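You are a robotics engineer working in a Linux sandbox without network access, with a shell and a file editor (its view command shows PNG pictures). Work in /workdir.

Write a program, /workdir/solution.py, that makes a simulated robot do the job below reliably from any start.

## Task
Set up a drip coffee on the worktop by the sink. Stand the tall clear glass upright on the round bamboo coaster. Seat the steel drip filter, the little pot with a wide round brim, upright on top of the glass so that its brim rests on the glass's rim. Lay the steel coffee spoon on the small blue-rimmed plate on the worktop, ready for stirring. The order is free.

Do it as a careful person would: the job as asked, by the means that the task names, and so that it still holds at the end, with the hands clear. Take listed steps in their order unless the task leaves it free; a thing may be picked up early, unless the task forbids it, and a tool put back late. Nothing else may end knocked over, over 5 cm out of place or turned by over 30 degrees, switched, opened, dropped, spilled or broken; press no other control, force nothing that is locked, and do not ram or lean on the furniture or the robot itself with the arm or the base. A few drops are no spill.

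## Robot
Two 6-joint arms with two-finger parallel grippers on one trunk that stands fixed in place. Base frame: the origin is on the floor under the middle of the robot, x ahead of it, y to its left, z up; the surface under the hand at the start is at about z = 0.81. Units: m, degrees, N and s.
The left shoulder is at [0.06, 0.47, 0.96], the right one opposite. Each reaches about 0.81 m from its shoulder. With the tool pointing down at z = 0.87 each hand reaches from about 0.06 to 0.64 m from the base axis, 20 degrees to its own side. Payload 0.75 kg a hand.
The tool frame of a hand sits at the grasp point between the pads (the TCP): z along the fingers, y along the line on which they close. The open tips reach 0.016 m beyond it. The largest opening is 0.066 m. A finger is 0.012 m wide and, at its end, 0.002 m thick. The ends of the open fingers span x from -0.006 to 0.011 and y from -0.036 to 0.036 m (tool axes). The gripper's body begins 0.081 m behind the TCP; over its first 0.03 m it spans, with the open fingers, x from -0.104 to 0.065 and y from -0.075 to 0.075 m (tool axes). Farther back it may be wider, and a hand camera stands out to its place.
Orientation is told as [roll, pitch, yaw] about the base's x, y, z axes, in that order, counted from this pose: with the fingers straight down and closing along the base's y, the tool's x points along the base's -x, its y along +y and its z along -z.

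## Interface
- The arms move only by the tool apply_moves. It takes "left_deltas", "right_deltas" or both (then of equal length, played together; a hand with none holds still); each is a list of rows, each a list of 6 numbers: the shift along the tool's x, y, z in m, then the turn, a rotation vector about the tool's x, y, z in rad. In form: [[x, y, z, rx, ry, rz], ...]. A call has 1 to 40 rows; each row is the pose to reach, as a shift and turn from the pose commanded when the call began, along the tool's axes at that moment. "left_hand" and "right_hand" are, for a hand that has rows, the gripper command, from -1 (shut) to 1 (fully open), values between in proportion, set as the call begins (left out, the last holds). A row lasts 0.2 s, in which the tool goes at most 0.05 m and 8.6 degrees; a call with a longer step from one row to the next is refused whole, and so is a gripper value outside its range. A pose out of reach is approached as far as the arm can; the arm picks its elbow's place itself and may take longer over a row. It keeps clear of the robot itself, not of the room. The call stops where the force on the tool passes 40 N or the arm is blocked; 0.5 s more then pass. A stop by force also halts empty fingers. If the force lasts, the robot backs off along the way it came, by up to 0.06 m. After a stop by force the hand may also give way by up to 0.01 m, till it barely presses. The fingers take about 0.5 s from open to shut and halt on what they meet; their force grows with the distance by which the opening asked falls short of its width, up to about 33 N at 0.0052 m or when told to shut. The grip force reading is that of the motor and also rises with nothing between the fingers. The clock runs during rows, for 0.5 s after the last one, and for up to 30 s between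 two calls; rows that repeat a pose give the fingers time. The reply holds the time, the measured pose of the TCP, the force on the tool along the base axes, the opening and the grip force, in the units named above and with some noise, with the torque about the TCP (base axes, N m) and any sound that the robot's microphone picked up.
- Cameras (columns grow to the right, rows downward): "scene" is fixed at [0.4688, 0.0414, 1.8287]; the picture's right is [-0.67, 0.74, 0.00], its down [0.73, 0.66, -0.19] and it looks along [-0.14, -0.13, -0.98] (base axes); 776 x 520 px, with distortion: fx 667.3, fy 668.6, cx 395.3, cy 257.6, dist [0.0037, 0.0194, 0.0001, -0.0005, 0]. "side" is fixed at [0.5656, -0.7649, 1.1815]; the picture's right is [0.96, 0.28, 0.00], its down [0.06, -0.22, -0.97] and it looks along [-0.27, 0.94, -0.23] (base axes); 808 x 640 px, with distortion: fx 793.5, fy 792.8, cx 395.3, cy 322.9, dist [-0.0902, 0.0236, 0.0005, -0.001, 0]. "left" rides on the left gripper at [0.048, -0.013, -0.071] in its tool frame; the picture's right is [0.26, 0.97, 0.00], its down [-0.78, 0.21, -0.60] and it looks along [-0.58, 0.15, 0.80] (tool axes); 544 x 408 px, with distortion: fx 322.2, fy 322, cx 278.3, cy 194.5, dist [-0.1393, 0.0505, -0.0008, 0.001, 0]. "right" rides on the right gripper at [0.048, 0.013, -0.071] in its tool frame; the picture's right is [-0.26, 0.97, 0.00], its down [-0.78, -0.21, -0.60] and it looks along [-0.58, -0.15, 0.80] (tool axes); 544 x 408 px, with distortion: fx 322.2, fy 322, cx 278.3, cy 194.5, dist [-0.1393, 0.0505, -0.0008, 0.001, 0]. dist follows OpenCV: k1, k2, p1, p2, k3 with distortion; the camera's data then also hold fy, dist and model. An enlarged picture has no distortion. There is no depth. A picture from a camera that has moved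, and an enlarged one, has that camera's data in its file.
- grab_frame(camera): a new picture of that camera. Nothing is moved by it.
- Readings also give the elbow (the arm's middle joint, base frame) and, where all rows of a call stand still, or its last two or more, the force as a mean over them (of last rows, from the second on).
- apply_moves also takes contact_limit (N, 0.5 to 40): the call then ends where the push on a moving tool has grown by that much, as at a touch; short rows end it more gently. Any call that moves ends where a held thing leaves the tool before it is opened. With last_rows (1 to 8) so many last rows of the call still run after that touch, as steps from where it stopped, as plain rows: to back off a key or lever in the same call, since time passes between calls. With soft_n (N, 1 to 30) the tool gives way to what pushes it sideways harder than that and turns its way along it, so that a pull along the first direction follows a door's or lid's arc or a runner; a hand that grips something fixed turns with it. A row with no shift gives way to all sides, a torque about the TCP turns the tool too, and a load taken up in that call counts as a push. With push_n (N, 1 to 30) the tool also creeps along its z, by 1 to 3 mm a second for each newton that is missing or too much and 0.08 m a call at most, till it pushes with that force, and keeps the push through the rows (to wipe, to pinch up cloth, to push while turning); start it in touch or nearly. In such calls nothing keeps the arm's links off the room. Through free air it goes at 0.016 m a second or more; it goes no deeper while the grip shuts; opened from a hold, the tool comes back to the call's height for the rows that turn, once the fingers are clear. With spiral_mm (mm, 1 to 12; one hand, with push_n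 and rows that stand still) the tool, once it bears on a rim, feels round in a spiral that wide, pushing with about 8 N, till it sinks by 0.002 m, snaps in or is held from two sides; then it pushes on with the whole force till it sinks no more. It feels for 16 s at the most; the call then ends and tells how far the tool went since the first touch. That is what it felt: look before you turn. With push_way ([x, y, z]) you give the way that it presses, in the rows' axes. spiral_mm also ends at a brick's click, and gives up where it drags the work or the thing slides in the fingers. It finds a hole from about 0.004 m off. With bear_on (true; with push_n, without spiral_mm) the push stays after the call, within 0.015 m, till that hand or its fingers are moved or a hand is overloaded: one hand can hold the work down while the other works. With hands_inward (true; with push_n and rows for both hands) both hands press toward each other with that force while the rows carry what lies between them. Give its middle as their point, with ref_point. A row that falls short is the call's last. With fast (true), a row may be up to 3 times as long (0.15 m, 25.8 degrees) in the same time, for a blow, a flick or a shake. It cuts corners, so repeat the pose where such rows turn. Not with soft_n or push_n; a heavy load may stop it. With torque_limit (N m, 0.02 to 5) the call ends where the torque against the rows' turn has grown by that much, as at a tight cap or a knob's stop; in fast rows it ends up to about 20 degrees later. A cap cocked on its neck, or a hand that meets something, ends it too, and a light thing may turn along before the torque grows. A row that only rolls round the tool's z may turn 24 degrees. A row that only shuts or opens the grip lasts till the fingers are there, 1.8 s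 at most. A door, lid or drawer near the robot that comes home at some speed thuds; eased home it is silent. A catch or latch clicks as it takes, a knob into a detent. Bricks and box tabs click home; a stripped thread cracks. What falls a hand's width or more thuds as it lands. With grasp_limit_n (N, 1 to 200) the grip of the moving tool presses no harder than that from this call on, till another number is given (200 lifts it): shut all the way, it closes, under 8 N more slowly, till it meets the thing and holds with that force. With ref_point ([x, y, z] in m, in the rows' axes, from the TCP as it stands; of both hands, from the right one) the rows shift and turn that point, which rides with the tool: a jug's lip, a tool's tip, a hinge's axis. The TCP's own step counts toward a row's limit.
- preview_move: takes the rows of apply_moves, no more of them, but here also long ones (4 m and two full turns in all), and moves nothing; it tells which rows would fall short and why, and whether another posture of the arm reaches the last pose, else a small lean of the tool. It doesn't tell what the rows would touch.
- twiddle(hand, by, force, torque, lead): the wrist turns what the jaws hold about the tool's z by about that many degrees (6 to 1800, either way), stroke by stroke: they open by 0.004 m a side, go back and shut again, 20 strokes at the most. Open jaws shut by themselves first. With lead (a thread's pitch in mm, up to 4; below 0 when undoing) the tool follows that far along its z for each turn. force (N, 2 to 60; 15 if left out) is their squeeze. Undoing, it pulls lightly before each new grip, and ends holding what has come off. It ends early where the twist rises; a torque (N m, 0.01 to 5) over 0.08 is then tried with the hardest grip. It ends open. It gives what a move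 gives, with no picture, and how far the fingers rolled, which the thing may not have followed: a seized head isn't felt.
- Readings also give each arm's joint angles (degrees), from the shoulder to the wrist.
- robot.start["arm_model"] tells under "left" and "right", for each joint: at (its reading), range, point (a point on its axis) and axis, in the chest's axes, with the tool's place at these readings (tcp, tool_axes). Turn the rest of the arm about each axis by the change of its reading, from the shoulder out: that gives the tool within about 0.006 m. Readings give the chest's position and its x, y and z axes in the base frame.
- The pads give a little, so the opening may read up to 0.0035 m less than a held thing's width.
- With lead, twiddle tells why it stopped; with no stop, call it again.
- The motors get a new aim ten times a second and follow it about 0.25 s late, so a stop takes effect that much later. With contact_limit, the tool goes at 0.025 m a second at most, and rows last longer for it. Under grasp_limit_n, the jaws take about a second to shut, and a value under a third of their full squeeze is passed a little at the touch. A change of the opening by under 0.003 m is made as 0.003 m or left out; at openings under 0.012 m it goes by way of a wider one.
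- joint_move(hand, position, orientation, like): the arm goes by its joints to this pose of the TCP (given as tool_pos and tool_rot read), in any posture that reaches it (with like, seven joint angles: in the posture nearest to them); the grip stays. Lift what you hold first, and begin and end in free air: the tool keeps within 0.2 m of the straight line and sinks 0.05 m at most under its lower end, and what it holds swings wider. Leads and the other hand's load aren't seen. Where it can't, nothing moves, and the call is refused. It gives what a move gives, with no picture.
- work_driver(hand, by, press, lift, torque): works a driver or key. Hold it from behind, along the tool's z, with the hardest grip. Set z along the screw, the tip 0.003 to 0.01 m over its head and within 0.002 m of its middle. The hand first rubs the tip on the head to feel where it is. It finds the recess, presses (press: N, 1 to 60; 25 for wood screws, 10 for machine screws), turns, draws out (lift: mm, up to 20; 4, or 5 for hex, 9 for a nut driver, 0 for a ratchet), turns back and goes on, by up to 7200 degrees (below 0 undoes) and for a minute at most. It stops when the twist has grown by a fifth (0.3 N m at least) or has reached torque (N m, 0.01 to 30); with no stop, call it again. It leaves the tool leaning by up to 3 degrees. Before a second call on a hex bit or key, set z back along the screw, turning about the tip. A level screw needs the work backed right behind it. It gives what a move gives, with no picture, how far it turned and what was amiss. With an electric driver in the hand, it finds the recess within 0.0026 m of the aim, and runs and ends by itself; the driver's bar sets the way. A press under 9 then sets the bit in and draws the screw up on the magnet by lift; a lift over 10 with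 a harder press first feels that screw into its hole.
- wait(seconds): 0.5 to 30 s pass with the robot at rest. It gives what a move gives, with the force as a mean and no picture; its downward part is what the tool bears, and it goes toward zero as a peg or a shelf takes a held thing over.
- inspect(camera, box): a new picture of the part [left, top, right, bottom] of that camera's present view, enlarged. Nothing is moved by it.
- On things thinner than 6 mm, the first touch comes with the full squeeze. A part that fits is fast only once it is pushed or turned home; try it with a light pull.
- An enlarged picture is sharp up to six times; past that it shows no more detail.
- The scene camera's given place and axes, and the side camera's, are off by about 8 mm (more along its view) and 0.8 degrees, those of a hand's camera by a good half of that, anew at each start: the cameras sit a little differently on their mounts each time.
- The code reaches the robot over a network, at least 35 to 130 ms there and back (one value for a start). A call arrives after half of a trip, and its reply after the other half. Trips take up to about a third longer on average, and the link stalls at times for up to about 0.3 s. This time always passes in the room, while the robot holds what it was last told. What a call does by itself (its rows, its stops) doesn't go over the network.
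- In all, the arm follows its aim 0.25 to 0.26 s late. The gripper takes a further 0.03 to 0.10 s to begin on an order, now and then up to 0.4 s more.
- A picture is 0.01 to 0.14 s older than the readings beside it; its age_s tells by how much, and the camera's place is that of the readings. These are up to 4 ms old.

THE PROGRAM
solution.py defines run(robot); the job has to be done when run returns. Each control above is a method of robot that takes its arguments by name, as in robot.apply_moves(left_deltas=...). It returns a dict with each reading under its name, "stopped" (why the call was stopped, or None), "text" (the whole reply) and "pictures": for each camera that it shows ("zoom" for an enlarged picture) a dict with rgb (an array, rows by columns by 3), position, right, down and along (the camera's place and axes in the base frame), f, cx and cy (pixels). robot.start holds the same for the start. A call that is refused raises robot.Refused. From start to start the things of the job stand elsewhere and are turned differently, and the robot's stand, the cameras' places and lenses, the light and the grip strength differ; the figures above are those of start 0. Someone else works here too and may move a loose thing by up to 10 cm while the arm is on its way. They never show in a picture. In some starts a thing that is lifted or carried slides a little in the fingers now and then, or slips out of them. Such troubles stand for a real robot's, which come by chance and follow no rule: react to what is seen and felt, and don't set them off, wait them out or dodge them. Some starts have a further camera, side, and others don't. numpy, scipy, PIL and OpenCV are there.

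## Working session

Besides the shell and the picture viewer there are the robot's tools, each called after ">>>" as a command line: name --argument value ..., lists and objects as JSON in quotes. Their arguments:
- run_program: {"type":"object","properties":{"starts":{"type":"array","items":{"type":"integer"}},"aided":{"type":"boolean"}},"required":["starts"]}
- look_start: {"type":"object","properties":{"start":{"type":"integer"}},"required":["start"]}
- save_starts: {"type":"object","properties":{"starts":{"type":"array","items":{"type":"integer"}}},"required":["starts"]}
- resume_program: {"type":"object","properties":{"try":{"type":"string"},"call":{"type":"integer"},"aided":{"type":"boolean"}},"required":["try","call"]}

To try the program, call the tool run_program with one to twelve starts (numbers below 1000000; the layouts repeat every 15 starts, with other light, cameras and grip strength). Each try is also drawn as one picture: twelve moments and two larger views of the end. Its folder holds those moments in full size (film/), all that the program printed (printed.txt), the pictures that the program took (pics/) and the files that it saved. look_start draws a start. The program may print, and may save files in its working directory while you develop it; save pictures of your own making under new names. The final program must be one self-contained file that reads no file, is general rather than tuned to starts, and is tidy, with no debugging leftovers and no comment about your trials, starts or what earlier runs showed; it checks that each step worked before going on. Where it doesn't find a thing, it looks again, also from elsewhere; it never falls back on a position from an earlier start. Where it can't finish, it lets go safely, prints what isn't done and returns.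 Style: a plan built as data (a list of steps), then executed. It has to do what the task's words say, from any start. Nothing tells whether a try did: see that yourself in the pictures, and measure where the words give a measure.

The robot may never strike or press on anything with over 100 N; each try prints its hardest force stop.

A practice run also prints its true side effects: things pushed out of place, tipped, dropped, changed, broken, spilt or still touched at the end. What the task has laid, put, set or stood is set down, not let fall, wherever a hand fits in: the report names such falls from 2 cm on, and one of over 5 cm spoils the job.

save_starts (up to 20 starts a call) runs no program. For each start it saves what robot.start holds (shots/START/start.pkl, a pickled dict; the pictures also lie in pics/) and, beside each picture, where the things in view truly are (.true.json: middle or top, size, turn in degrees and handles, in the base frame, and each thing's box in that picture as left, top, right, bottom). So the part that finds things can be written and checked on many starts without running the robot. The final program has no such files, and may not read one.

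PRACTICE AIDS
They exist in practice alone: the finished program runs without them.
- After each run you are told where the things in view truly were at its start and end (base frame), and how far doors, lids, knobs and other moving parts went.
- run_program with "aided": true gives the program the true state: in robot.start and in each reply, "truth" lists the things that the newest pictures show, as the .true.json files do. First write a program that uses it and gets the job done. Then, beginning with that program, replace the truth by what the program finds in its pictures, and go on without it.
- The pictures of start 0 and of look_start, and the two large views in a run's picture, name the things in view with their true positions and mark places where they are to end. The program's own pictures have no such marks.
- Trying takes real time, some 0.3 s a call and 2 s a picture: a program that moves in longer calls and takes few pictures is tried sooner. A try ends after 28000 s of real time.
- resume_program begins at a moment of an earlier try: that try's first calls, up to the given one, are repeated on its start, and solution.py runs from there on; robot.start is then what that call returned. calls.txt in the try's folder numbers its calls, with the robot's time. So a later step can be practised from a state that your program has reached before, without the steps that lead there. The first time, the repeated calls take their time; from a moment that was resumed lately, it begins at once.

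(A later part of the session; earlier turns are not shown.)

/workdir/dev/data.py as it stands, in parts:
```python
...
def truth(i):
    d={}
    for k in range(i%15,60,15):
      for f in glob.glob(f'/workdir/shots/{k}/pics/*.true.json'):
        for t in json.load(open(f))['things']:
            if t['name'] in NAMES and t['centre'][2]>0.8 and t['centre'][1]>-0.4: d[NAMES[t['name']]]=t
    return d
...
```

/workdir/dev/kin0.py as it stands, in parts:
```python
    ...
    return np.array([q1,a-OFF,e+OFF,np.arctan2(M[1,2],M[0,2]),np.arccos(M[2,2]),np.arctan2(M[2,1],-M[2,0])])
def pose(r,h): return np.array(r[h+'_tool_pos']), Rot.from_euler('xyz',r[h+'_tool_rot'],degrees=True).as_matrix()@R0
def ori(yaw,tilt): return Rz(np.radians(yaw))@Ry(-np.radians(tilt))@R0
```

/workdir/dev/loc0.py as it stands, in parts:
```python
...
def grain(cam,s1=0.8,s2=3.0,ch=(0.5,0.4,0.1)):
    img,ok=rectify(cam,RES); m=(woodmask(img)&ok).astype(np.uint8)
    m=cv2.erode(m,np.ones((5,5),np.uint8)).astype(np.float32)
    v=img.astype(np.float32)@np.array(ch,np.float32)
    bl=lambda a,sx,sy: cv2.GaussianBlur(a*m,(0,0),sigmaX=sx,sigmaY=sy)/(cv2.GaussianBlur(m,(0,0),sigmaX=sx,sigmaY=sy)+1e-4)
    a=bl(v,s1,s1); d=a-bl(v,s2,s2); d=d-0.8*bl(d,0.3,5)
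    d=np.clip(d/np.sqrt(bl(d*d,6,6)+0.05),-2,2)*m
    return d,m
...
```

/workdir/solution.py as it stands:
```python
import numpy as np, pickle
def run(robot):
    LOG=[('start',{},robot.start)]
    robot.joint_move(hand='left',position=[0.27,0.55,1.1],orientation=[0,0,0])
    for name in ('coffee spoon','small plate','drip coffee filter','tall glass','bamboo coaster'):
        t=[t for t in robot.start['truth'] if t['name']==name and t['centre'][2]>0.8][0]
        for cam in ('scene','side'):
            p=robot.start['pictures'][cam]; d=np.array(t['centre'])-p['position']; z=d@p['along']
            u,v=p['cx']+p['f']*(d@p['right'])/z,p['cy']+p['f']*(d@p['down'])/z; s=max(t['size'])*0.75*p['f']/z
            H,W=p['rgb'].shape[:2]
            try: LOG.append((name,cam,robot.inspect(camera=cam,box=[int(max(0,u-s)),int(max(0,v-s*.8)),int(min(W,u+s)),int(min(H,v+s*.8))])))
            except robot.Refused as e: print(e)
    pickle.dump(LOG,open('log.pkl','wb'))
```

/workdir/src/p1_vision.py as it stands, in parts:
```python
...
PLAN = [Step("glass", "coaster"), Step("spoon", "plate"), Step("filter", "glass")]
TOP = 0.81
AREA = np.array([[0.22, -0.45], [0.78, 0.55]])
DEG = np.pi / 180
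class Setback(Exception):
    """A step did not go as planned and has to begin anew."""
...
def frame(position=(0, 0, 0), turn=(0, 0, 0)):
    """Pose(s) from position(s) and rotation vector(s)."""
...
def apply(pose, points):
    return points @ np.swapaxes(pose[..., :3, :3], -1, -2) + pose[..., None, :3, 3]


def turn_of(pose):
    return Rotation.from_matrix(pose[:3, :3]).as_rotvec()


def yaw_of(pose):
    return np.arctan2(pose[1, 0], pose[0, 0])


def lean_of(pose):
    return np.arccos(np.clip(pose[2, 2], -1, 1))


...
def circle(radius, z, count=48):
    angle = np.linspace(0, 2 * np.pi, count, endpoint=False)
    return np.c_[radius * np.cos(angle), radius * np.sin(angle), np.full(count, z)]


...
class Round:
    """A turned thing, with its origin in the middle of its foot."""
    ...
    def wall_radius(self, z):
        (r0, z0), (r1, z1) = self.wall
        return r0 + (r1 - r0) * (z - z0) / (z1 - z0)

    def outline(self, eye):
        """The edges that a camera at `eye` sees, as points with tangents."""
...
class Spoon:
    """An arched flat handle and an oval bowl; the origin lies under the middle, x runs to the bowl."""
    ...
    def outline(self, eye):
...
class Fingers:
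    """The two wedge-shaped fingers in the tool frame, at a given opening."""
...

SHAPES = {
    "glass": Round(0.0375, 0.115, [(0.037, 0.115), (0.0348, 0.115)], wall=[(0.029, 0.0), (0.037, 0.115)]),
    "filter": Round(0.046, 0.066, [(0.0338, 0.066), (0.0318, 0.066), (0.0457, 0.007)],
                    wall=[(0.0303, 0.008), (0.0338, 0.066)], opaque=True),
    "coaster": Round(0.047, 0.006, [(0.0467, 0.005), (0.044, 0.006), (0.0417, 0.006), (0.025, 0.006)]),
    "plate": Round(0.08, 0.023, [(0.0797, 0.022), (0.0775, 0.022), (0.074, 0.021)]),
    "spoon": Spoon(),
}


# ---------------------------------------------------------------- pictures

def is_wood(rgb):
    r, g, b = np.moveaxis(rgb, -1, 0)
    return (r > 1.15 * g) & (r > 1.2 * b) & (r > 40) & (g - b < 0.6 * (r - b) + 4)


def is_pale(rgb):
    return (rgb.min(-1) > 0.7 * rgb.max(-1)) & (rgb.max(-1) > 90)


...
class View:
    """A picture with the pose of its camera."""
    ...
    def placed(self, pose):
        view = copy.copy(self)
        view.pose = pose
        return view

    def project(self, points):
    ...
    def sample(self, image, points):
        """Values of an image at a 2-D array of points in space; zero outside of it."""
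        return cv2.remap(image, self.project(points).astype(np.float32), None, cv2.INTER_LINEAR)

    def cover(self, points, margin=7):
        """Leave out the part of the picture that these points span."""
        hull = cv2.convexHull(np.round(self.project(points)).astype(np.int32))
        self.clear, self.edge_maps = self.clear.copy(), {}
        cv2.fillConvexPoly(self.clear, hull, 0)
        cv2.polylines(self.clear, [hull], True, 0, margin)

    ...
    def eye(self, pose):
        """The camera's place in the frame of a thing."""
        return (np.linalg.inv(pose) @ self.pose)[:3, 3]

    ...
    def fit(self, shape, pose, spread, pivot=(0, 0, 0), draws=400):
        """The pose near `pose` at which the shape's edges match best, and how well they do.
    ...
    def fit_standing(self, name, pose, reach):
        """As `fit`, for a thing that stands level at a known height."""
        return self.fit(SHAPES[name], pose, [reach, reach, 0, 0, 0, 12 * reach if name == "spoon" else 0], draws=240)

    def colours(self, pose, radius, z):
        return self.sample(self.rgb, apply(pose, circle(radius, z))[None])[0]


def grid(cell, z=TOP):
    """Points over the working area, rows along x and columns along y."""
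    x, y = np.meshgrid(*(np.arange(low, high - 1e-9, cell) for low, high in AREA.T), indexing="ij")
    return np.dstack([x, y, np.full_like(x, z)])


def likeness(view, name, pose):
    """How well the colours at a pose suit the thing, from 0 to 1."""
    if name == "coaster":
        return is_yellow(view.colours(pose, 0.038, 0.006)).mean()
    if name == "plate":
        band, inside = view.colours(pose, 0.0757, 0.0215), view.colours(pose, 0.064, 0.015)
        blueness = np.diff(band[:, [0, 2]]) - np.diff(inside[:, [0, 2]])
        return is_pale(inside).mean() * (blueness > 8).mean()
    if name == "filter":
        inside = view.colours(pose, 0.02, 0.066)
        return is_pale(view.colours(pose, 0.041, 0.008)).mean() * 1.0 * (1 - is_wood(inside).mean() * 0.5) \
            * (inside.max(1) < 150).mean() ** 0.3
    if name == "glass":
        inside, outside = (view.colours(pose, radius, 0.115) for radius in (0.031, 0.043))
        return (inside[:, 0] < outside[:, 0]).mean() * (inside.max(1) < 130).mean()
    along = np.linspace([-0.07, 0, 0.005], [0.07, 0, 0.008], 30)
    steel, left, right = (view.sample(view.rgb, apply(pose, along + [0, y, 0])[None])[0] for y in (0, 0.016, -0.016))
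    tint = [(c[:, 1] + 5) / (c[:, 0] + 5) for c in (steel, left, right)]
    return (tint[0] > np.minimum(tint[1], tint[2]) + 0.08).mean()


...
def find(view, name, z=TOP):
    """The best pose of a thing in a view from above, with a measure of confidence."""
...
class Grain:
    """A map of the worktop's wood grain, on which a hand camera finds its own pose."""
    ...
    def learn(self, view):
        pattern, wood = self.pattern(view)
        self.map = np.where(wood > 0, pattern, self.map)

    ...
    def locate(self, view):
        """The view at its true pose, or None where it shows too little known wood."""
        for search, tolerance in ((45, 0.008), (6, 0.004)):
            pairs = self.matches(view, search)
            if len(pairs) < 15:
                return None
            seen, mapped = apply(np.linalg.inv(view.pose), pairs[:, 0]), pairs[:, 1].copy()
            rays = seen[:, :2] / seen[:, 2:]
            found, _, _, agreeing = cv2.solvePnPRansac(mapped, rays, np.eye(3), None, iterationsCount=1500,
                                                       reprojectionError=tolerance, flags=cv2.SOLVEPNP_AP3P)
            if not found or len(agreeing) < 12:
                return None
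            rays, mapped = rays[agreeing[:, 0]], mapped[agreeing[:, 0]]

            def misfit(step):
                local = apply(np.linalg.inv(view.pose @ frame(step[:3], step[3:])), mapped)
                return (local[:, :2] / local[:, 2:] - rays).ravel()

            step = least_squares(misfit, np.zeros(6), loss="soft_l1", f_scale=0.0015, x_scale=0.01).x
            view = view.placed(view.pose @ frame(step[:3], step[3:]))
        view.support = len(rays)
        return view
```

View /workdir/v/a.png

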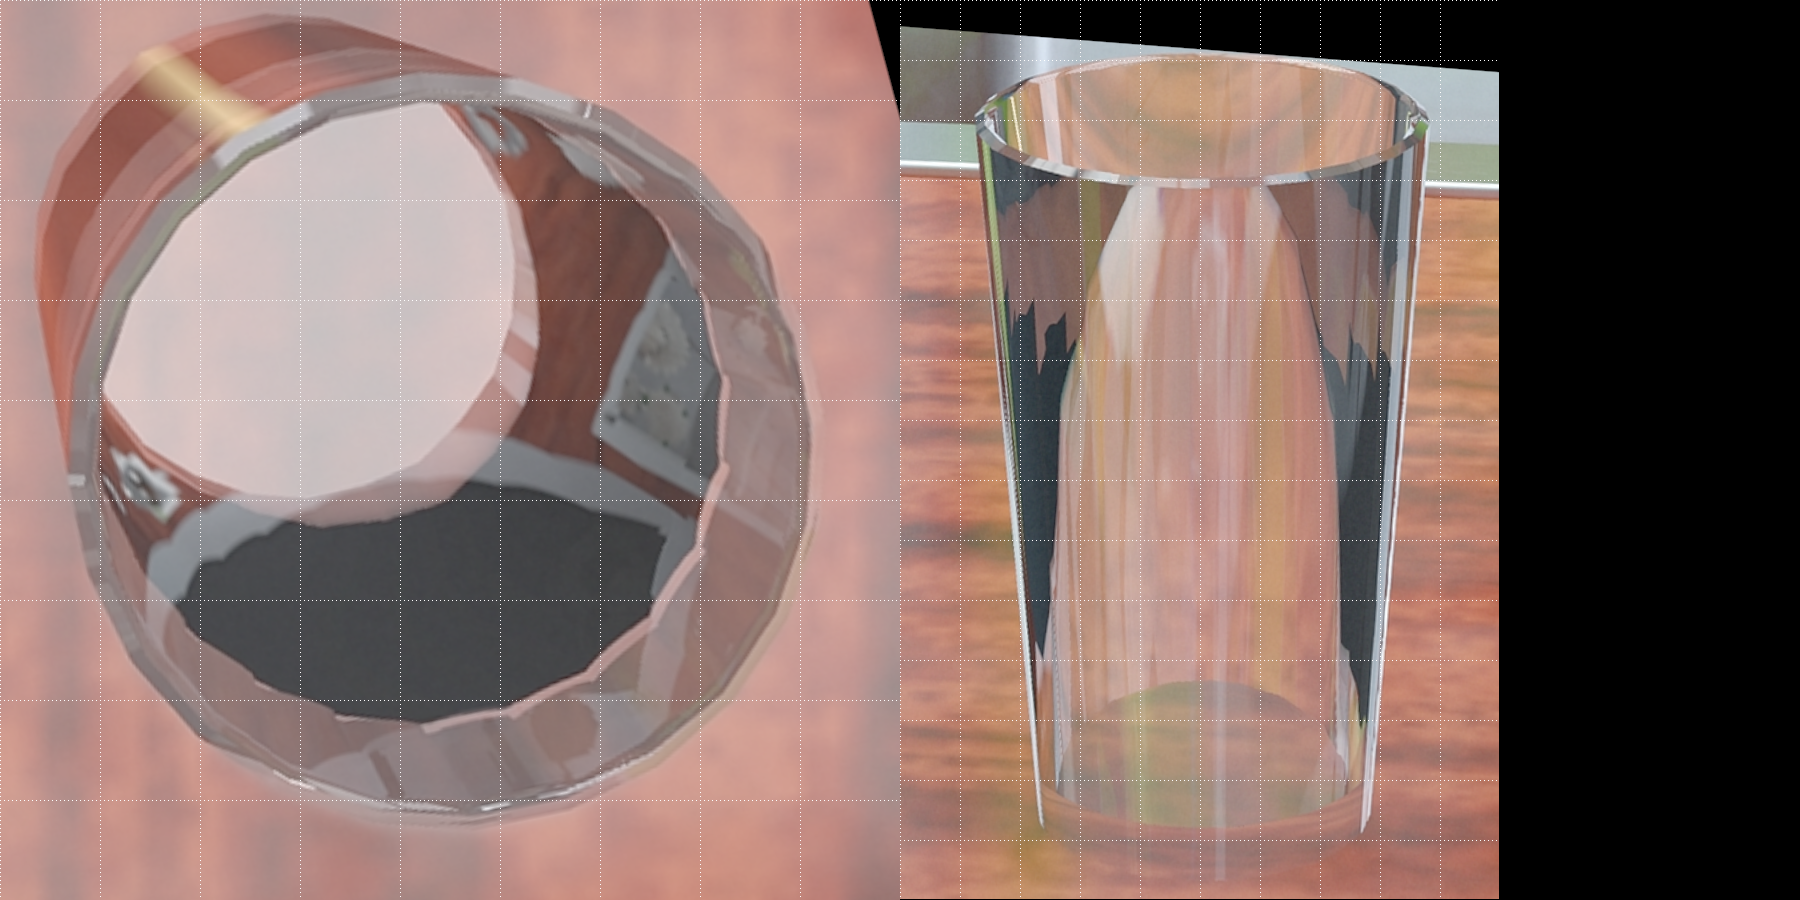

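```bash
cd /workdir/src; python3 - <<'EOF'
s=open('p1_vision.py').read()
a=s.index('SHAPES = {'); b=s.index('# ---------------------------------------------------------------- pictures')
s=s[:a]+'''SHAPES = {
    "plate": Round(0.08, 0.023, [(0.0797, 0.022), (0.0775, 0.022), (0.074, 0.021)]),
    "coaster": Round(0.047, 0.006, [(0.0467, 0.005), (0.044, 0.006), (0.0417, 0.006), (0.025, 0.006)]),
    "filter": Round(0.046, 0.066, [(0.0338, 0.066), (0.0318, 0.066), (0.0457, 0.006)],
                    wall=[(0.030, 0.006), (0.0338, 0.066)], opaque=True),
    "glass": Round(0.0375, 0.115, [(0.0373, 0.1145), (0.0362, 0.115), (0.035, 0.1145)],
                   wall=[(0.027, 0.0), (0.0375, 0.115)]),
    "spoon": Spoon(),
}
SEAT = {"glass": 0.006, "filter": 0.1105, "spoon": 0.018}


'''+s[b:]
s=s.replace('''        inside = view.colours(pose, 0.02, 0.066)
        return is_pale(view.colours(pose, 0.041, 0.008)).mean() * 1.0 * (1 - is_wood(inside).mean() * 0.5) \\
            * (inside.max(1) < 150).mean() ** 0.3
''','''        brim, inside = view.colours(pose, 0.041, 0.006), view.colours(pose, 0.02, 0.066)
        return min(1, 2 * is_pale(brim).mean()) * min(1, 4 * (inside.max(1) < 150).mean())
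''')
s=s.replace('''        inside, outside = (view.colours(pose, radius, 0.115) for radius in (0.031, 0.043))
        return (inside[:, 0] < outside[:, 0]).mean() * (inside.max(1) < 130).mean()
''','''        inside, outside = (view.colours(pose, radius, 0.115) for radius in (0.031, 0.043))
        dim = (inside.max(1) < 140) & (inside[:, 1] < inside[:, 0] + 15)
        return min(1, 1.5 * (dim & (inside[:, 0] < outside[:, 0])).mean())
''')
s=s.replace("        view.support = len(rays)\n","")
open('p1_vision.py','w').write(s)
EOF
cat > p2_arm.py <<'EOF'


# ---------------------------------------------------------------- arms

DOWN = frame(turn=(0, np.pi, 0))
WIDE = 0.066


def about(axis, angles):
    return frame(turn=np.multiply.outer(angles, np.eye(3)["xyz".index(axis)]))


def lifted(pose, height):
    return frame((0, 0, height)) @ pose


def backed(tool, distance):
    return tool @ frame((0, 0, -distance))


def between(a, b, spacing=0.015):
    """Poses along the straight way from a to b, without a."""
    shift, turn = b[:3, 3] - a[:3, 3], turn_of(b @ np.linalg.inv(a))
    count = int(max(np.linalg.norm(shift) / spacing, np.linalg.norm(turn) / 0.1)) + 1
    share = np.arange(1, count + 1)[:, None] / count
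    poses = frame(turn=share * turn) @ a
    poses[:, :3, 3] = a[:3, 3] + share * shift
    return list(poses)


class Arm:
    """One arm: its kinematics, its friction, and how its readings differ from the truth."""

    FRICTION = np.array([0.17, 0.8, 0.45, 0.1, 0.22, 0.15]) * DEG

    def __init__(self, robot, side):
        self.robot, self.side, self.reply = robot, side, robot.start
        model = robot.start["arm_model"][side]
        shoulder, elbow, wrist = np.array(model["point"])[[1, 3, 5]]
        self.shoulder = shoulder + robot.start["chest position"]
        self.upper, self.fore = np.linalg.norm(elbow - shoulder), np.linalg.norm(wrist - elbow)
        self.hand = np.linalg.norm(np.array(model["tcp"]) - wrist)
        self.outward = np.sign(shoulder[1])
        self.shift, self.twist = np.zeros(3), frame()
        self.sag = np.array([0, 1.0, 0.35, 0, 0.15, 0]) * DEG
        self.way = np.zeros(6)
        self.command = self.pose_at(self.joints(self.read()) - self.sag)
        self.mount = np.linalg.inv(self.read()) @ View(robot.start["pictures"][side]).pose
        self.mounted = False
        self.home = frame((0.29, 0.54 * self.outward, 1.09)) @ DOWN

    def read(self):
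        turn = Rotation.from_euler("xyz", self.reply[self.side + "_tool_rot"], degrees=True).as_rotvec()
        return frame(self.reply[self.side + "_tool_pos"], turn) @ DOWN

    def opening(self):
        return self.reply[self.side + "_opening"]

    def tool(self):
        """Where the tool truly is."""
        pose = self.twist @ self.read()
        pose[:3, 3] = self.read()[:3, 3] + self.shift
        return pose

    def as_read(self, poses):
        readings = self.twist.T @ poses
        readings[..., :3, 3] = poses[..., :3, 3] - self.shift
        return readings

    def wrist(self, poses):
        return poses[..., :3, 3] - self.hand * poses[..., :3, 2] - self.shoulder

    def slack(self, poses):
        """How much farther than to these true poses the arm could stretch."""
        return self.upper + self.fore - 0.005 - np.linalg.norm(self.wrist(self.as_read(poses)), axis=-1)

    def joints(self, poses):
        """Joint angles for poses as read; what is out of reach is drawn in level toward the shoulder."""
        x, y, z = np.moveaxis(self.wrist(poses), -1, 0)
        longest = self.upper + self.fore - 0.003
        out = np.minimum(np.hypot(x, y), np.sqrt(np.maximum(longest ** 2 - z * z, 0)))
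        elbow = np.arccos(np.clip((out * out + z * z - self.upper ** 2 - self.fore ** 2)
                                  / (2 * self.upper * self.fore), -1, 1))
        pitch = np.arctan2(out, z) - np.arctan2(self.fore * np.sin(elbow), self.upper + self.fore * np.cos(elbow))
        swing = np.arctan2(y, x)
        rest = np.swapaxes(about("z", swing) @ about("y", pitch + elbow), -1, -2) @ poses
        return np.stack([swing, pitch, elbow, np.arctan2(rest[..., 1, 2], rest[..., 0, 2]),
                         np.arccos(np.clip(rest[..., 2, 2], -1, 1)), np.arctan2(rest[..., 2, 1], -rest[..., 2, 0])], -1)

    def pose_at(self, joints):
        pose = frame(self.shoulder)
        for axis, angle, length in zip("zyyzyz", np.moveaxis(joints, -1, 0), (0, self.upper, self.fore, 0, 0, self.hand)):
            pose = pose @ about(axis, angle) @ frame((0, 0, length))
        return pose

    def strain(self, poses):
        """A cost that grows toward the ends of the arm's reach and of its joints' ranges."""
        slack, joints = self.slack(poses), self.joints(self.as_read(poses)) / DEG
        cost = (np.maximum(0.045 - slack, 0) / 0.028) ** 2 + (np.maximum(slack - 0.36, 0) / 0.04) ** 2
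        cost += 0.4 * (joints[..., 3] / 60) ** 2 + 0.3 * (joints[..., 5] / 90) ** 2
        free = (slack > 0) & (np.abs(joints[..., 3]) < 100) & (np.abs(joints[..., 5]) < 165)
        return np.where(free & (joints[..., 4] > 15) & (joints[..., 4] < 120), cost, np.inf)

    def send(self, commands, **options):
        """Play commanded poses as rows; a stop ends the step."""
        for first in range(0, len(commands), 40):
            part = commands[first:first + 40]
            steps = np.linalg.inv(self.command) @ np.array(part)
            rows = [[*map(float, step[:3, 3]), *map(float, turn_of(step))] for step in steps]
            self.reply = self.robot.apply_moves(**{self.side + "_deltas": rows}, **options)
            self.command = part[-1]
            if self.reply["stopped"]:
                self.way = np.zeros(6)
                self.command = self.pose_at(self.joints(self.read()) - self.sag)
                raise Setback(f"the {self.side} arm stopped: {self.reply['stopped']}")

    def glide(self, poses, pace=0.03, touching=False, opening=None):
        """Go through true poses, leading each joint by its friction; `pace` is the length of a row."""
        knots = self.joints(np.array([self.read(), *self.as_read(np.array(poses))]))
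        fine = np.vstack([knots[:1]] + [np.linspace(a, b, 9)[1:] for a, b in zip(knots, knots[1:])])
        shifts = np.linalg.norm(np.diff(self.pose_at(fine)[:, :3, 3], axis=0), axis=1)
        effort = np.cumsum(np.r_[0, np.maximum(shifts, 0.25 * np.abs(np.diff(fine, axis=0)).max(1))]) / pace
        count = int(1.3 * effort[-1]) + 1
        share = np.arange(1, count + 1) / count
        eased = share - 0.7 * np.sin(2 * np.pi * share) / (2 * np.pi)
        path = np.column_stack([np.interp(eased * effort[-1], effort, column) for column in fine.T])
        commands, reached = [self.command], knots[0]
        for joints in path:
            moving = np.abs(joints - reached) > 0.05 * DEG
            self.way, reached = np.where(moving, np.sign(joints - reached), self.way), np.where(moving, joints, reached)
            commands += between(commands[-1], self.pose_at(joints - self.sag + self.way * self.FRICTION), 0.048)
        options = {} if opening is None else {self.side + "_hand": 2 * opening / WIDE - 1}
        self.send(commands[1:] + commands[-1:], **options)
        if not touching:
            self.sag = self.sag + self.joints(self.read()) - path[-1]

    def go_straight(self, pose, pace=0.015, touching=False):
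        self.glide(between(self.tool(), pose), pace, touching)

    def miss(self, pose):
        return np.linalg.norm(self.tool()[:3, 3] - pose[:3, 3])

    def settle(self, pose, tolerance=0.001):
        """Close in on a true pose in free air."""
        for _ in range(4):
            if self.miss(pose) < tolerance and np.linalg.norm(turn_of(self.tool() @ np.linalg.inv(pose))) < 1.2 * DEG:
                break
            self.go_straight(pose)

    def grip(self, opening):
        self.send([self.command] * 5, **{self.side + "_hand": 2 * opening / WIDE - 1})

    def travel(self, pose, height, opening=None):
        """Go to a pose with the empty hand, by way of a safe height."""
        def raised(low):
            return lifted(low, max(0, height - low[2, 3]))
        self.glide([raised(self.tool()), raised(pose), pose], opening=opening)

    def fit_mount(self, view):
        """Find how the camera sits on the hand from where it sees the fingers."""
        view, fingers = view.placed(self.mount), Fingers(self.opening())
        pose, _ = view.fit(fingers, frame(), [0.004, 0.004, 0.005, 0, 0, 0], draws=1600)
        pose, score = view.fit(fingers, pose, [0.0007, 0.0007, 0.0015, 0, 0, 0.008])
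        if score > 0.5 and np.linalg.norm(pose[:3, 3]) < 0.02:
            self.mount, self.mounted = np.linalg.inv(pose) @ self.mount, True

    def hide_fingers(self, view):
        for side in (-1, 1):
            corners = np.vstack([Fingers(self.opening()).corners(back, side) for back in np.linspace(0, 0.07, 8)])
            view.cover(apply(self.tool(), corners))

    def look(self, grain):
        """A picture of the hand's camera; where it shows the wood, the hand's true pose is updated."""
        view = View(self.robot.grab_frame(camera=self.side)["pictures"][self.side])
        if not self.mounted:
            self.fit_mount(view)
        view = view.placed(self.tool() @ self.mount)
        self.hide_fingers(view)
        located = grain.locate(view)
        if located is not None:
            tool = located.pose @ np.linalg.inv(self.mount)
            shift, twist = tool[:3, 3] - self.read()[:3, 3], turn_of(tool @ np.linalg.inv(self.read()))
            if np.linalg.norm(shift) < 0.06 and np.linalg.norm(twist) < 14 * DEG:
                self.shift, self.twist = shift, frame(turn=twist)
                return located
        return view
EOF
cat > p3_job.py <<'EOF'


# ---------------------------------------------------------------- choosing a grasp

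BITE = 0.03
TILTS = np.arange(0, 51, 5) * DEG
YAWS = np.arange(-180, 180, 10) * DEG
Grasp = namedtuple("Grasp", "arm hold pick place")


def holds(name):
    """Ways to hold a thing, as tool poses in its frame, each with a cost.

    The glass and the filter are wider than the jaws and are pinched by their wall.
    """
    shape, to_tool = SHAPES[name], DOWN @ frame(-Fingers.tip)
    for tilt, side in itertools.product(TILTS, (-1, 1)):
        if name == "spoon":
            for x in (0.005, -0.012, -0.03):
                tip = frame((x, 0, 0.0015 + 0.005 * np.sin(tilt)), (0, 0, np.pi * (side < 0)))
                yield tip @ about("y", -tilt) @ to_tool, (tilt / 0.6) ** 2 + 25 * abs(x - 0.005)
        else:
            (r0, z0), (r1, z1) = shape.wall
            z = shape.height - BITE * np.cos(tilt)
            tip = frame((BITE * np.sin(tilt) / 2, -side * (shape.wall_radius(z) - 0.001), z))
            yield tip @ about("x", side * (r1 - r0) / (z1 - z0)) @ about("y", -tilt) @ to_tool, (tilt / 0.45) ** 2


def hand_points():
    """Points on the underside of the hand, in the tool frame."""
    fingers = [Fingers(0.03).corners(back, side) for back in (0.02, 0.04, 0.06, 0.08) for side in (-1, 1)]
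    body = itertools.product((-0.03, 0, 0.03), np.linspace(-0.075, 0.075, 7), (-0.081,))
    cameras = itertools.product((-0.104, -0.08, -0.055, 0.048, 0.065), (-0.03, 0, 0.03), (-0.081,))
    return np.vstack([*fingers, list(body), list(cameras)])


class Relief:
    """How high things stand on the worktop, to keep the hand and its load clear of them."""

    CELL, LOW, TALL, BACK = 0.005, 0.042, 0.25, 0.65

    def __init__(self, view, things, without):
        points, view = grid(self.CELL), copy.copy(view)
        for name, pose in things.items():
            view.cover(apply(pose, SHAPES[name].outline(view.eye(pose))[:, :3]), 9)
        flat, seen = view.sample(view.rgb, points), view.sample(view.clear, points) > 0.5
        self.wood = seen & is_wood(flat)
        self.edge = points[np.argmax(self.wood.mean(1) > 0.25), 0, 0]
        clutter, back = seen & ~self.wood & (points[..., 0] > self.edge + 0.01), points[..., 0] > self.BACK
        height = np.where(back, clutter * self.TALL, (clutter & ~is_pale(flat)) * self.LOW).astype(np.float32)
        self.height = cv2.morphologyEx(height, cv2.MORPH_OPEN, np.ones((3, 3))) + TOP
        for name, pose in things.items():
            if name != without:
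                under = np.linalg.norm(points[..., :2] - pose[:2, 3], axis=2) < SHAPES[name].radius
                self.height[under] = np.maximum(self.height[under], pose[2, 3] + SHAPES[name].height)

    def at(self, image, points):
        cells = np.round((points[..., :2] - AREA[0]) / self.CELL).astype(int)
        return image[np.clip(cells[..., 0], 0, image.shape[0] - 1), np.clip(cells[..., 1], 0, image.shape[1] - 1)]

    def highest(self, points, margin):
        """The highest top within `margin` of each point."""
        size = 2 * int(round(margin / self.CELL)) + 1
        return self.at(cv2.dilate(self.height, cv2.getStructuringElement(cv2.MORPH_ELLIPSE, (size, size))), points)

    def crowding(self, tools):
        """A cost for tool poses that bring the hand near to things."""
        points = apply(tools, hand_points())
        near, close = ((self.highest(points, margin) + margin / 2 - points[..., 2]).max(-1) for margin in (0.03, 0.01))
        return 1.5 * (near > 0) + 12 * (close > 0) + 20 * np.maximum(close, 0)

    def blindness(self, cameras):
        """A cost for camera poses that would see little of the wood."""
        rays = np.array([[x, y, 1] for x in np.linspace(-0.7, 0.7, 7) for y in np.linspace(-0.55, 0.1, 5)])
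        eyes = cameras[..., None, :3, 3]
        rays = apply(cameras, rays) - eyes
        hits = eyes + rays * (eyes[..., 2:] - TOP) / np.maximum(-rays[..., 2:], 0.01)
        useful = self.at(self.wood, hits) & (np.linalg.norm(hits - eyes, axis=-1) < 0.5)
        useful &= ((hits[..., :2] > AREA[0]) & (hits[..., :2] < AREA[1])).all(-1)
        return 6 * np.maximum(0.45 - useful.mean(-1), 0)


def best_turn(arm, hold, poses, relief):
    """Of some poses of a held thing, the one that suits the arm best, and its cost."""
    tools = poses @ hold
    cost = arm.strain(tools) + relief.crowding(tools) + relief.blindness(lifted(tools, 0.025) @ arm.mount)
    cost = np.where(arm.slack(lifted(tools, 0.025)) > 0, cost, np.inf)
    return poses[np.argmin(cost)], cost.min()


def turned(pose):
    return frame(pose[:3, 3]) @ about("z", YAWS)


def choose_grasp(arms, name, pose, goal, relief):
    """The arm and hold that serve both where the thing is and where it is to go."""
    options = []
    for arm, (hold, cost) in itertools.product(arms, holds(name)):
        pick, pick_cost = best_turn(arm, hold, pose[None] if name == "spoon" else turned(pose), relief)
        place, place_cost = best_turn(arm, hold, turned(goal), relief)
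        options.append((cost + pick_cost + place_cost, Grasp(arm, hold, pick, place)))
    cost, grasp = min(options, key=lambda option: option[0])
    if not np.isfinite(cost):
        raise Setback(f"no arm reaches both the {name} and its place")
    return grasp


# ---------------------------------------------------------------- the job

class Job:
    SAFE_HEIGHT = 1.05
    FOUND = {"plate": 0.3, "coaster": 0.2, "filter": 0.3, "glass": 0.15, "spoon": 0.4}

    def __init__(self, robot):
        self.robot = robot
        self.arms = [Arm(robot, side) for side in ("left", "right")]
        for arm in self.arms:
            arm.fit_mount(View(robot.start["pictures"][arm.side]))
        self.scene = View(robot.start["pictures"]["scene"])
        self.grain = Grain()
        self.things = {}

    def enlarged(self, camera, view, name, pose):
        """A new, enlarged picture of the part of a view that shows a thing."""
        pixels = view.project(apply(pose, SHAPES[name].outline(view.eye(pose))[:, :3]))
        size = np.array(view.rgb.shape[1::-1])
        half = np.minimum(np.maximum(0.8 * np.ptp(pixels, axis=0), size / 10), size / 2)
        middle = np.clip((pixels.min(0) + pixels.max(0)) / 2, half, size - half)
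        box = [int(value) for value in (*(middle - half), *(middle + half))]
        return View(self.robot.inspect(camera=camera, box=box)["pictures"]["zoom"]).placed(view.pose)

    def park(self):
        for arm in self.arms:
            if arm.miss(arm.home) > 0.05:
                arm.travel(arm.home, self.SAFE_HEIGHT, opening=WIDE)

    def survey(self):
        self.park()
        self.scene = View(self.robot.grab_frame(camera="scene")["pictures"]["scene"]).placed(self.scene.pose)

    def calibrate(self):
        self.survey()
        errors = []
        for name in ("plate", "coaster"):
            pose, _ = find(self.scene, name)
            pose, score = self.enlarged("scene", self.scene, name, pose).fit(SHAPES[name], pose, [0.003, 0.003, 0.012, 0, 0, 0], draws=1200)
            errors.append(pose[2, 3] - TOP)
        self.scene = self.scene.placed(lifted(self.scene.pose, -np.mean(errors)))
        for name in SHAPES:
            view = copy.copy(self.scene)
            if name == "glass":
                view.cover(apply(self.things["filter"], SHAPES["filter"].outline(view.eye(self.things["filter"]))[:, :3]))
            pose, score = find(view, name)
            self.things[name], score = self.enlarged("scene", self.scene, name, pose).fit_standing(name, pose, 0.002)
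            note("found", name, self.things[name], score)
        self.grain.learn(self.scene)

    def goal(self, step):
        return frame(self.things[step.onto][:3, 3] + [0, 0, SEAT[step.thing]])

    def watch(self, arm, pose):
        """Bring the idle hand to where its camera sees a place from the side."""
        way = pose[:2, 3] - [0.33, 0.7 * arm.outward]
        heading = np.arctan2(way[1], way[0])
        post = frame((*pose[:2, 3], TOP + 0.23), (0, 0, heading)) @ frame((-0.27, 0, 0)) @ about("y", -0.2) @ DOWN
        arm.travel(post, self.SAFE_HEIGHT, opening=WIDE)

    def pick(self, name, grasp):
        arm, pose = grasp.arm, grasp.pick
        clear = 0.012 if name == "spoon" else BITE
        arm.travel(backed(pose @ grasp.hold, clear + 0.05), self.SAFE_HEIGHT, opening=0.034)
        for distance in (clear + 0.015, 0):
            view = arm.look(self.grain)
            pose, score = view.fit_standing(name, pose, 0.003)
            note("pick sees", name, pose, score, view=view, arm=arm)
            if distance:
                arm.settle(backed(pose @ grasp.hold, distance), 0.002)
        if name == "spoon":
            arm.settle(backed(pose @ grasp.hold, 0.004))
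            arm.go_straight(pose @ grasp.hold, 0.006, touching=True)
        else:
            arm.go_straight(pose @ grasp.hold, 0.008)
            arm.settle(pose @ grasp.hold, 0.0015)
        note("at grasp", name, arm.tool() @ np.linalg.inv(grasp.hold), arm.miss(pose @ grasp.hold))
        arm.grip(0)
        note("shut", name, arm.tool() @ np.linalg.inv(grasp.hold), arm.opening())
        arm.go_straight(lifted(arm.tool(), 0.025), 0.008)
        return self.check_hold(name, arm, grasp.hold)

    def check_hold(self, name, arm, hold):
        """The tool's pose in the frame of the held thing, as the hand's camera shows it now."""
        view = arm.look(self.grain)
        pose = arm.tool() @ np.linalg.inv(hold)
        if name == "spoon":
            note("held", name, pose, arm.opening(), view=view, arm=arm)
            return hold
        pose, score = view.fit(SHAPES[name], pose, [0.003, 0.002, 0.003, 0.06, 0.06, 0], hold[:3, 3], draws=800)
        note("held", name, pose, score, view=view, arm=arm)
        return np.linalg.inv(pose) @ arm.tool()

    def perform(self, step):
        name, goal = step.thing, self.goal(step)
        relief = Relief(self.scene, self.things, name)
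        grasp = choose_grasp(self.arms, name, self.things[name], goal, relief)
        arm, other = grasp.arm, self.arms[grasp.arm is self.arms[0]]
        note("grasp " + arm.side, name, grasp.pick, np.round([yaw_of(grasp.pick) / DEG, yaw_of(grasp.place) / DEG, 180 - lean_of(grasp.hold) / DEG, grasp.hold[1, 3], arm.slack(grasp.pick @ grasp.hold), arm.slack(grasp.place @ grasp.hold)], 3))
        hold = self.pick(name, grasp)
        self.watch(other, goal)
        view = other.look(self.grain)
        pose, score = view.fit_standing(step.onto, self.things[step.onto], 0.002)
        note("watch", step.onto, pose, score, view=view, arm=other)
        start, place = arm.tool() @ np.linalg.inv(hold), grasp.place
        way = np.array(between(start, place))[:, :3, 3]
        height = max(relief.highest(way, SHAPES[name].radius + 0.015).max(), goal[2, 3]) + 0.02
        knots = [arm.tool()] + [frame((*p[:2, 3], height), (0, 0, yaw_of(p))) @ hold for p in (start, place)]
        arm.glide([p for a, b in zip(knots, knots[1:]) for p in between(a, b)], 0.018)
        for above in (0.012, 0.003):
            hold = self.check_hold(name, arm, hold)
            arm.settle(lifted(place, above) @ hold)
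            view = other.look(self.grain)
            pose, score = view.fit_standing(step.onto, self.things[step.onto], 0.002)
            note("watch", step.onto, pose, score, view=view, arm=other)
            pose = arm.tool() @ np.linalg.inv(hold)
            note("believed", name, pose, 0)
            view = self.enlarged(other.side, view, name, pose)
            pose, score = view.fit(SHAPES[name], pose, [0.002, 0.002, 0.002, 0.02, 0.02, 0])
            note("watch held", name, pose, score, view=view)
        for depth in (0.001, 0.003, 0.005):
            arm.go_straight(lifted(place, -depth) @ hold, 0.004, touching=True)
            note("down", name, arm.tool() @ np.linalg.inv(hold), depth)
            if arm.miss(lifted(place, -depth) @ hold) > 0.0018:
                break
        arm.grip(0.034)
        arm.go_straight(backed(arm.tool(), 0.06), 0.012)
        self.things[name] = place
        view = other.look(self.grain)
        pose, score = view.fit_standing(name, place, 0.002)
        note("after", name, pose, score, view=view, arm=other)
        self.survey()
        view = self.enlarged("scene", self.scene, name, place)
        self.things[name], score = view.fit_standing(name, place, 0.003)
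        note("scene", name, self.things[name], score, view=view)


def run(robot):
    job = Job(robot)
    job.calibrate()
    for step in PLAN:
        job.perform(step)
EOF
cat > dev_tail.py <<'EOF'


# ---- development only
import pickle as _pk, os as _os, time as _time, traceback as _tb
_S = {"log": [], "truth": {}, "n": 0, "clock": 0}
_N = {'tall glass': 'glass', 'bamboo coaster': 'coaster', 'drip coffee filter': 'filter', 'coffee spoon': 'spoon', 'small plate': 'plate'}


class _Spy:
    def __init__(self, robot):
        self._r, self.start, self.Refused = robot, robot.start, robot.Refused
        self._keep("start", {}, robot.start)

    def _keep(self, name, k, r):
        _S["log"].append((name, k, r))
        _S["clock"] = r.get("clock", _S["clock"])
        for t in r.get("truth", []):
            if t["name"] in _N and t["centre"][1] > -0.45:
                _S["truth"][_N[t["name"]]] = (t, len(_S["log"]))
        if r.get("stopped") or "sound" in r.get("text", "") or "heard" in r.get("text", ""):
            print("   !! call", len(_S["log"]) - 1, name, r.get("stopped"), [l for l in r["text"].split("\n") if not l.startswith(("left", "right", "chest", "truth"))])

    def __getattr__(self, name):
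        def call(**k):
            r = getattr(self._r, name)(**k)
            self._keep(name, k, r)
            return r
        return call


def note(what, name, pose, value, view=None, arm=None):
    t, at = _S["truth"].get(name, (None, 0))
    up = pose[:3, 2]
    mid = pose[:3, 3] + up * SHAPES[name].height / 2
    s = f"[{len(_S['log']) - 1:3d} {_S['clock']:5.1f}s] {what:11s} {name:7s} {np.round(mid * 1000, 1)} lean {np.round(up[:2] / DEG, 1)} v={np.round(value, 4)}"
    if t is not None and len(_S["log"]) - at < 1:
        s += f" | -true {np.round((mid - t['centre']) * 1000, 1)} tilt {t['tilt']}"
    if arm is not None:
        s += f" | sh {np.round(arm.shift * 1000, 1)} tw {np.round(turn_of(arm.twist) / DEG, 1)}"
    if view is not None:
        _S["n"] += 1
        im = np.clip(view.rgb[..., ::-1] * (0.6 + 0.4 * view.clear[..., None]), 0, 255).astype(np.uint8).copy()
        for u in view.project(apply(pose, SHAPES[name].outline(view.eye(pose))[:, :3])):
            if np.abs(u).max() < 3000:
                cv2.circle(im, tuple(np.round(u * 8).astype(int)), 8, (0, 255, 255), -1, cv2.LINE_AA, 3)
        _os.makedirs("dbg", exist_ok=True)
        cv2.imwrite(f"dbg/{len(_S['log']) - 1:03d}_{what.replace(' ', '')}_{name}.jpg", im)
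    print(s)


_run = run


def run(robot):
    try:
        _run(_Spy(robot))
    except Exception:
        _tb.print_exc()
        print(_tb.format_exc())
    _pk.dump(_S["log"], open("log.pkl", "wb"))
EOF
cat > build.sh <<'EOF'
#!/bin/sh
cd /workdir/src; cat p1_vision.py p2_arm.py p3_job.py dev_tail.py > ../solution.py; cp ../solution.py ../dev/sol.py
EOF
chmod +x build.sh; ./build.sh; cd ../dev; cat > t_plan.py <<'EOF'
from sol import *; from data import *; import time
class Rb:
    def __init__(s,st): s.start=st
g,X=pickle.load(open('fing.pkl','rb'))
for i in range(15):
    t0=time.time(); j=Job(Rb(start(i))); t=truth(i); t1=time.time()
    for k,a in enumerate(j.arms):
        nom=Arm(j.robot,a.side).mount; d=a.mount[:3,3]-nom[:3,3]-X[2*i+k][:3]
        if not a.mounted or np.abs(d).max()>0.0012: print('  mount',a.side,a.mounted,np.round(d*1000,1))
    j.things={n:frame([*t[n]['centre'][:2],TOP],[0,0,t[n]['yaw']*DEG]) for n in t}; o=[]
    for st in PLAN:
        rel=Relief(j.scene,j.things,st.thing); gr=choose_grasp(j.arms,st.thing,j.things[st.thing],j.goal(st),rel); j.things[st.thing]=gr.place
        o.append(f"{st.thing} {gr.arm.side[0]} t{180-lean_of(gr.hold)/DEG:.0f} y{yaw_of(gr.pick@gr.hold@DOWN)/DEG:.0f}>{yaw_of(gr.place@gr.hold@DOWN)/DEG:.0f} s{gr.arm.slack(gr.pick@gr.hold)*1000:.0f},{gr.arm.slack(gr.place@gr.hold)*1000:.0f} c{rel.crowding(gr.pick@gr.hold):.0f},{rel.crowding(gr.place@gr.hold):.0f}")
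    print(i,' | '.join(o),'%.1f %.1fs'%(t1-t0,time.time()-t1))
EOF
python3 t_plan.py
```

```text
0 glass r t7 y-20>50 s43,139 c0,0 | spoon l t25 y-32>-50 s241,39 c0,2 | filter r t11 y51>61 s47,129 c0,0 0.7 0.7s
1 glass r t21 y52>72 s47,197 c0,0 | spoon l t10 y-2>-40 s147,30 c0,0 | filter r t11 y29>49 s33,132 c0,0 0.6 0.4s
2 glass r t21 y8>48 s29,156 c0,0 | spoon l t10 y6>-50 s257,53 c14,0 | filter l t11 y-51>-91 s234,42 c0,0 0.5 0.4s
3 glass r t5 y40>60 s95,128 c0,0 | spoon l t30 y-77>-40 s192,29 c0,2 | filter r t25 y38>48 s40,186 c0,0 0.5 0.4s
  mount right True [-7.7 -5.1  6.5]
4 glass r t7 y-20>50 s41,140 c0,0 | spoon l t20 y-58>-40 s289,33 c0,2 | filter r t15 y59>49 s37,148 c0,0 0.6 0.5s
5 glass r t21 y72>62 s39,176 c0,0 | spoon l t35 y37>-30 s169,29 c0,2 | filter r t20 y29>39 s35,152 c0,0 0.5 0.4s
6 glass r t7 y90>70 s41,73 c0,0 | spoon l t10 y-106>-60 s274,98 c0,0 | filter l t11 y-49>-19 s180,37 c0,0 0.5 0.4s
7 glass r t11 y81>61 s39,242 c0,0 | spoon r t35 y72>50 s31,43 c0,2 | filter r t4 y50>40 s56,179 c0,0 0.5 0.4s
8 glass r t7 y60>60 s45,184 c0,0 | spoon l t25 y-36>-40 s273,33 c0,2 | filter r t4 y80>60 s43,141 c0,0 0.4 0.4s
9 glass r t5 y-0>50 s44,56 c0,0 | spoon l t10 y-130>-30 s278,26 c0,0 | filter l t6 y-60>-110 s160,41 c0,0 0.4 0.4s
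10 glass r t7 y80>60 s41,131 c0,0 | spoon l t25 y-0>-40 s212,35 c2,2 | filter r t11 y61>61 s35,123 c0,0 0.4 0.4s
11 glass r t5 y50>60 s42,157 c0,0 | spoon l t30 y-5>-60 s173,34 c2,2 | filter r t6 y100>60 s40,147 c0,0 0.5 0.4s
12 glass r t26 y72>72 s33,178 c0,0 | spoon l t10 y-60>-20 s333,54 c14,0 | filter l t11 y-39>-29 s179,42 c0,0 0.5 0.4s
13 glass r t30 y73>63 s21,73 c0,0 | spoon l t10 y-12>-30 s252,59 c0,0 | filter l t4 y-40>-50 s228,53 c0,0 0.5 0.4s
14 glass r t30 y17>47 s40,118 c0,0 | spoon l t5 y-85>-80 s137,46 c2,0 | filter l t4 y-40>-50 s193,53 c0,0 0.5 0.4s
```

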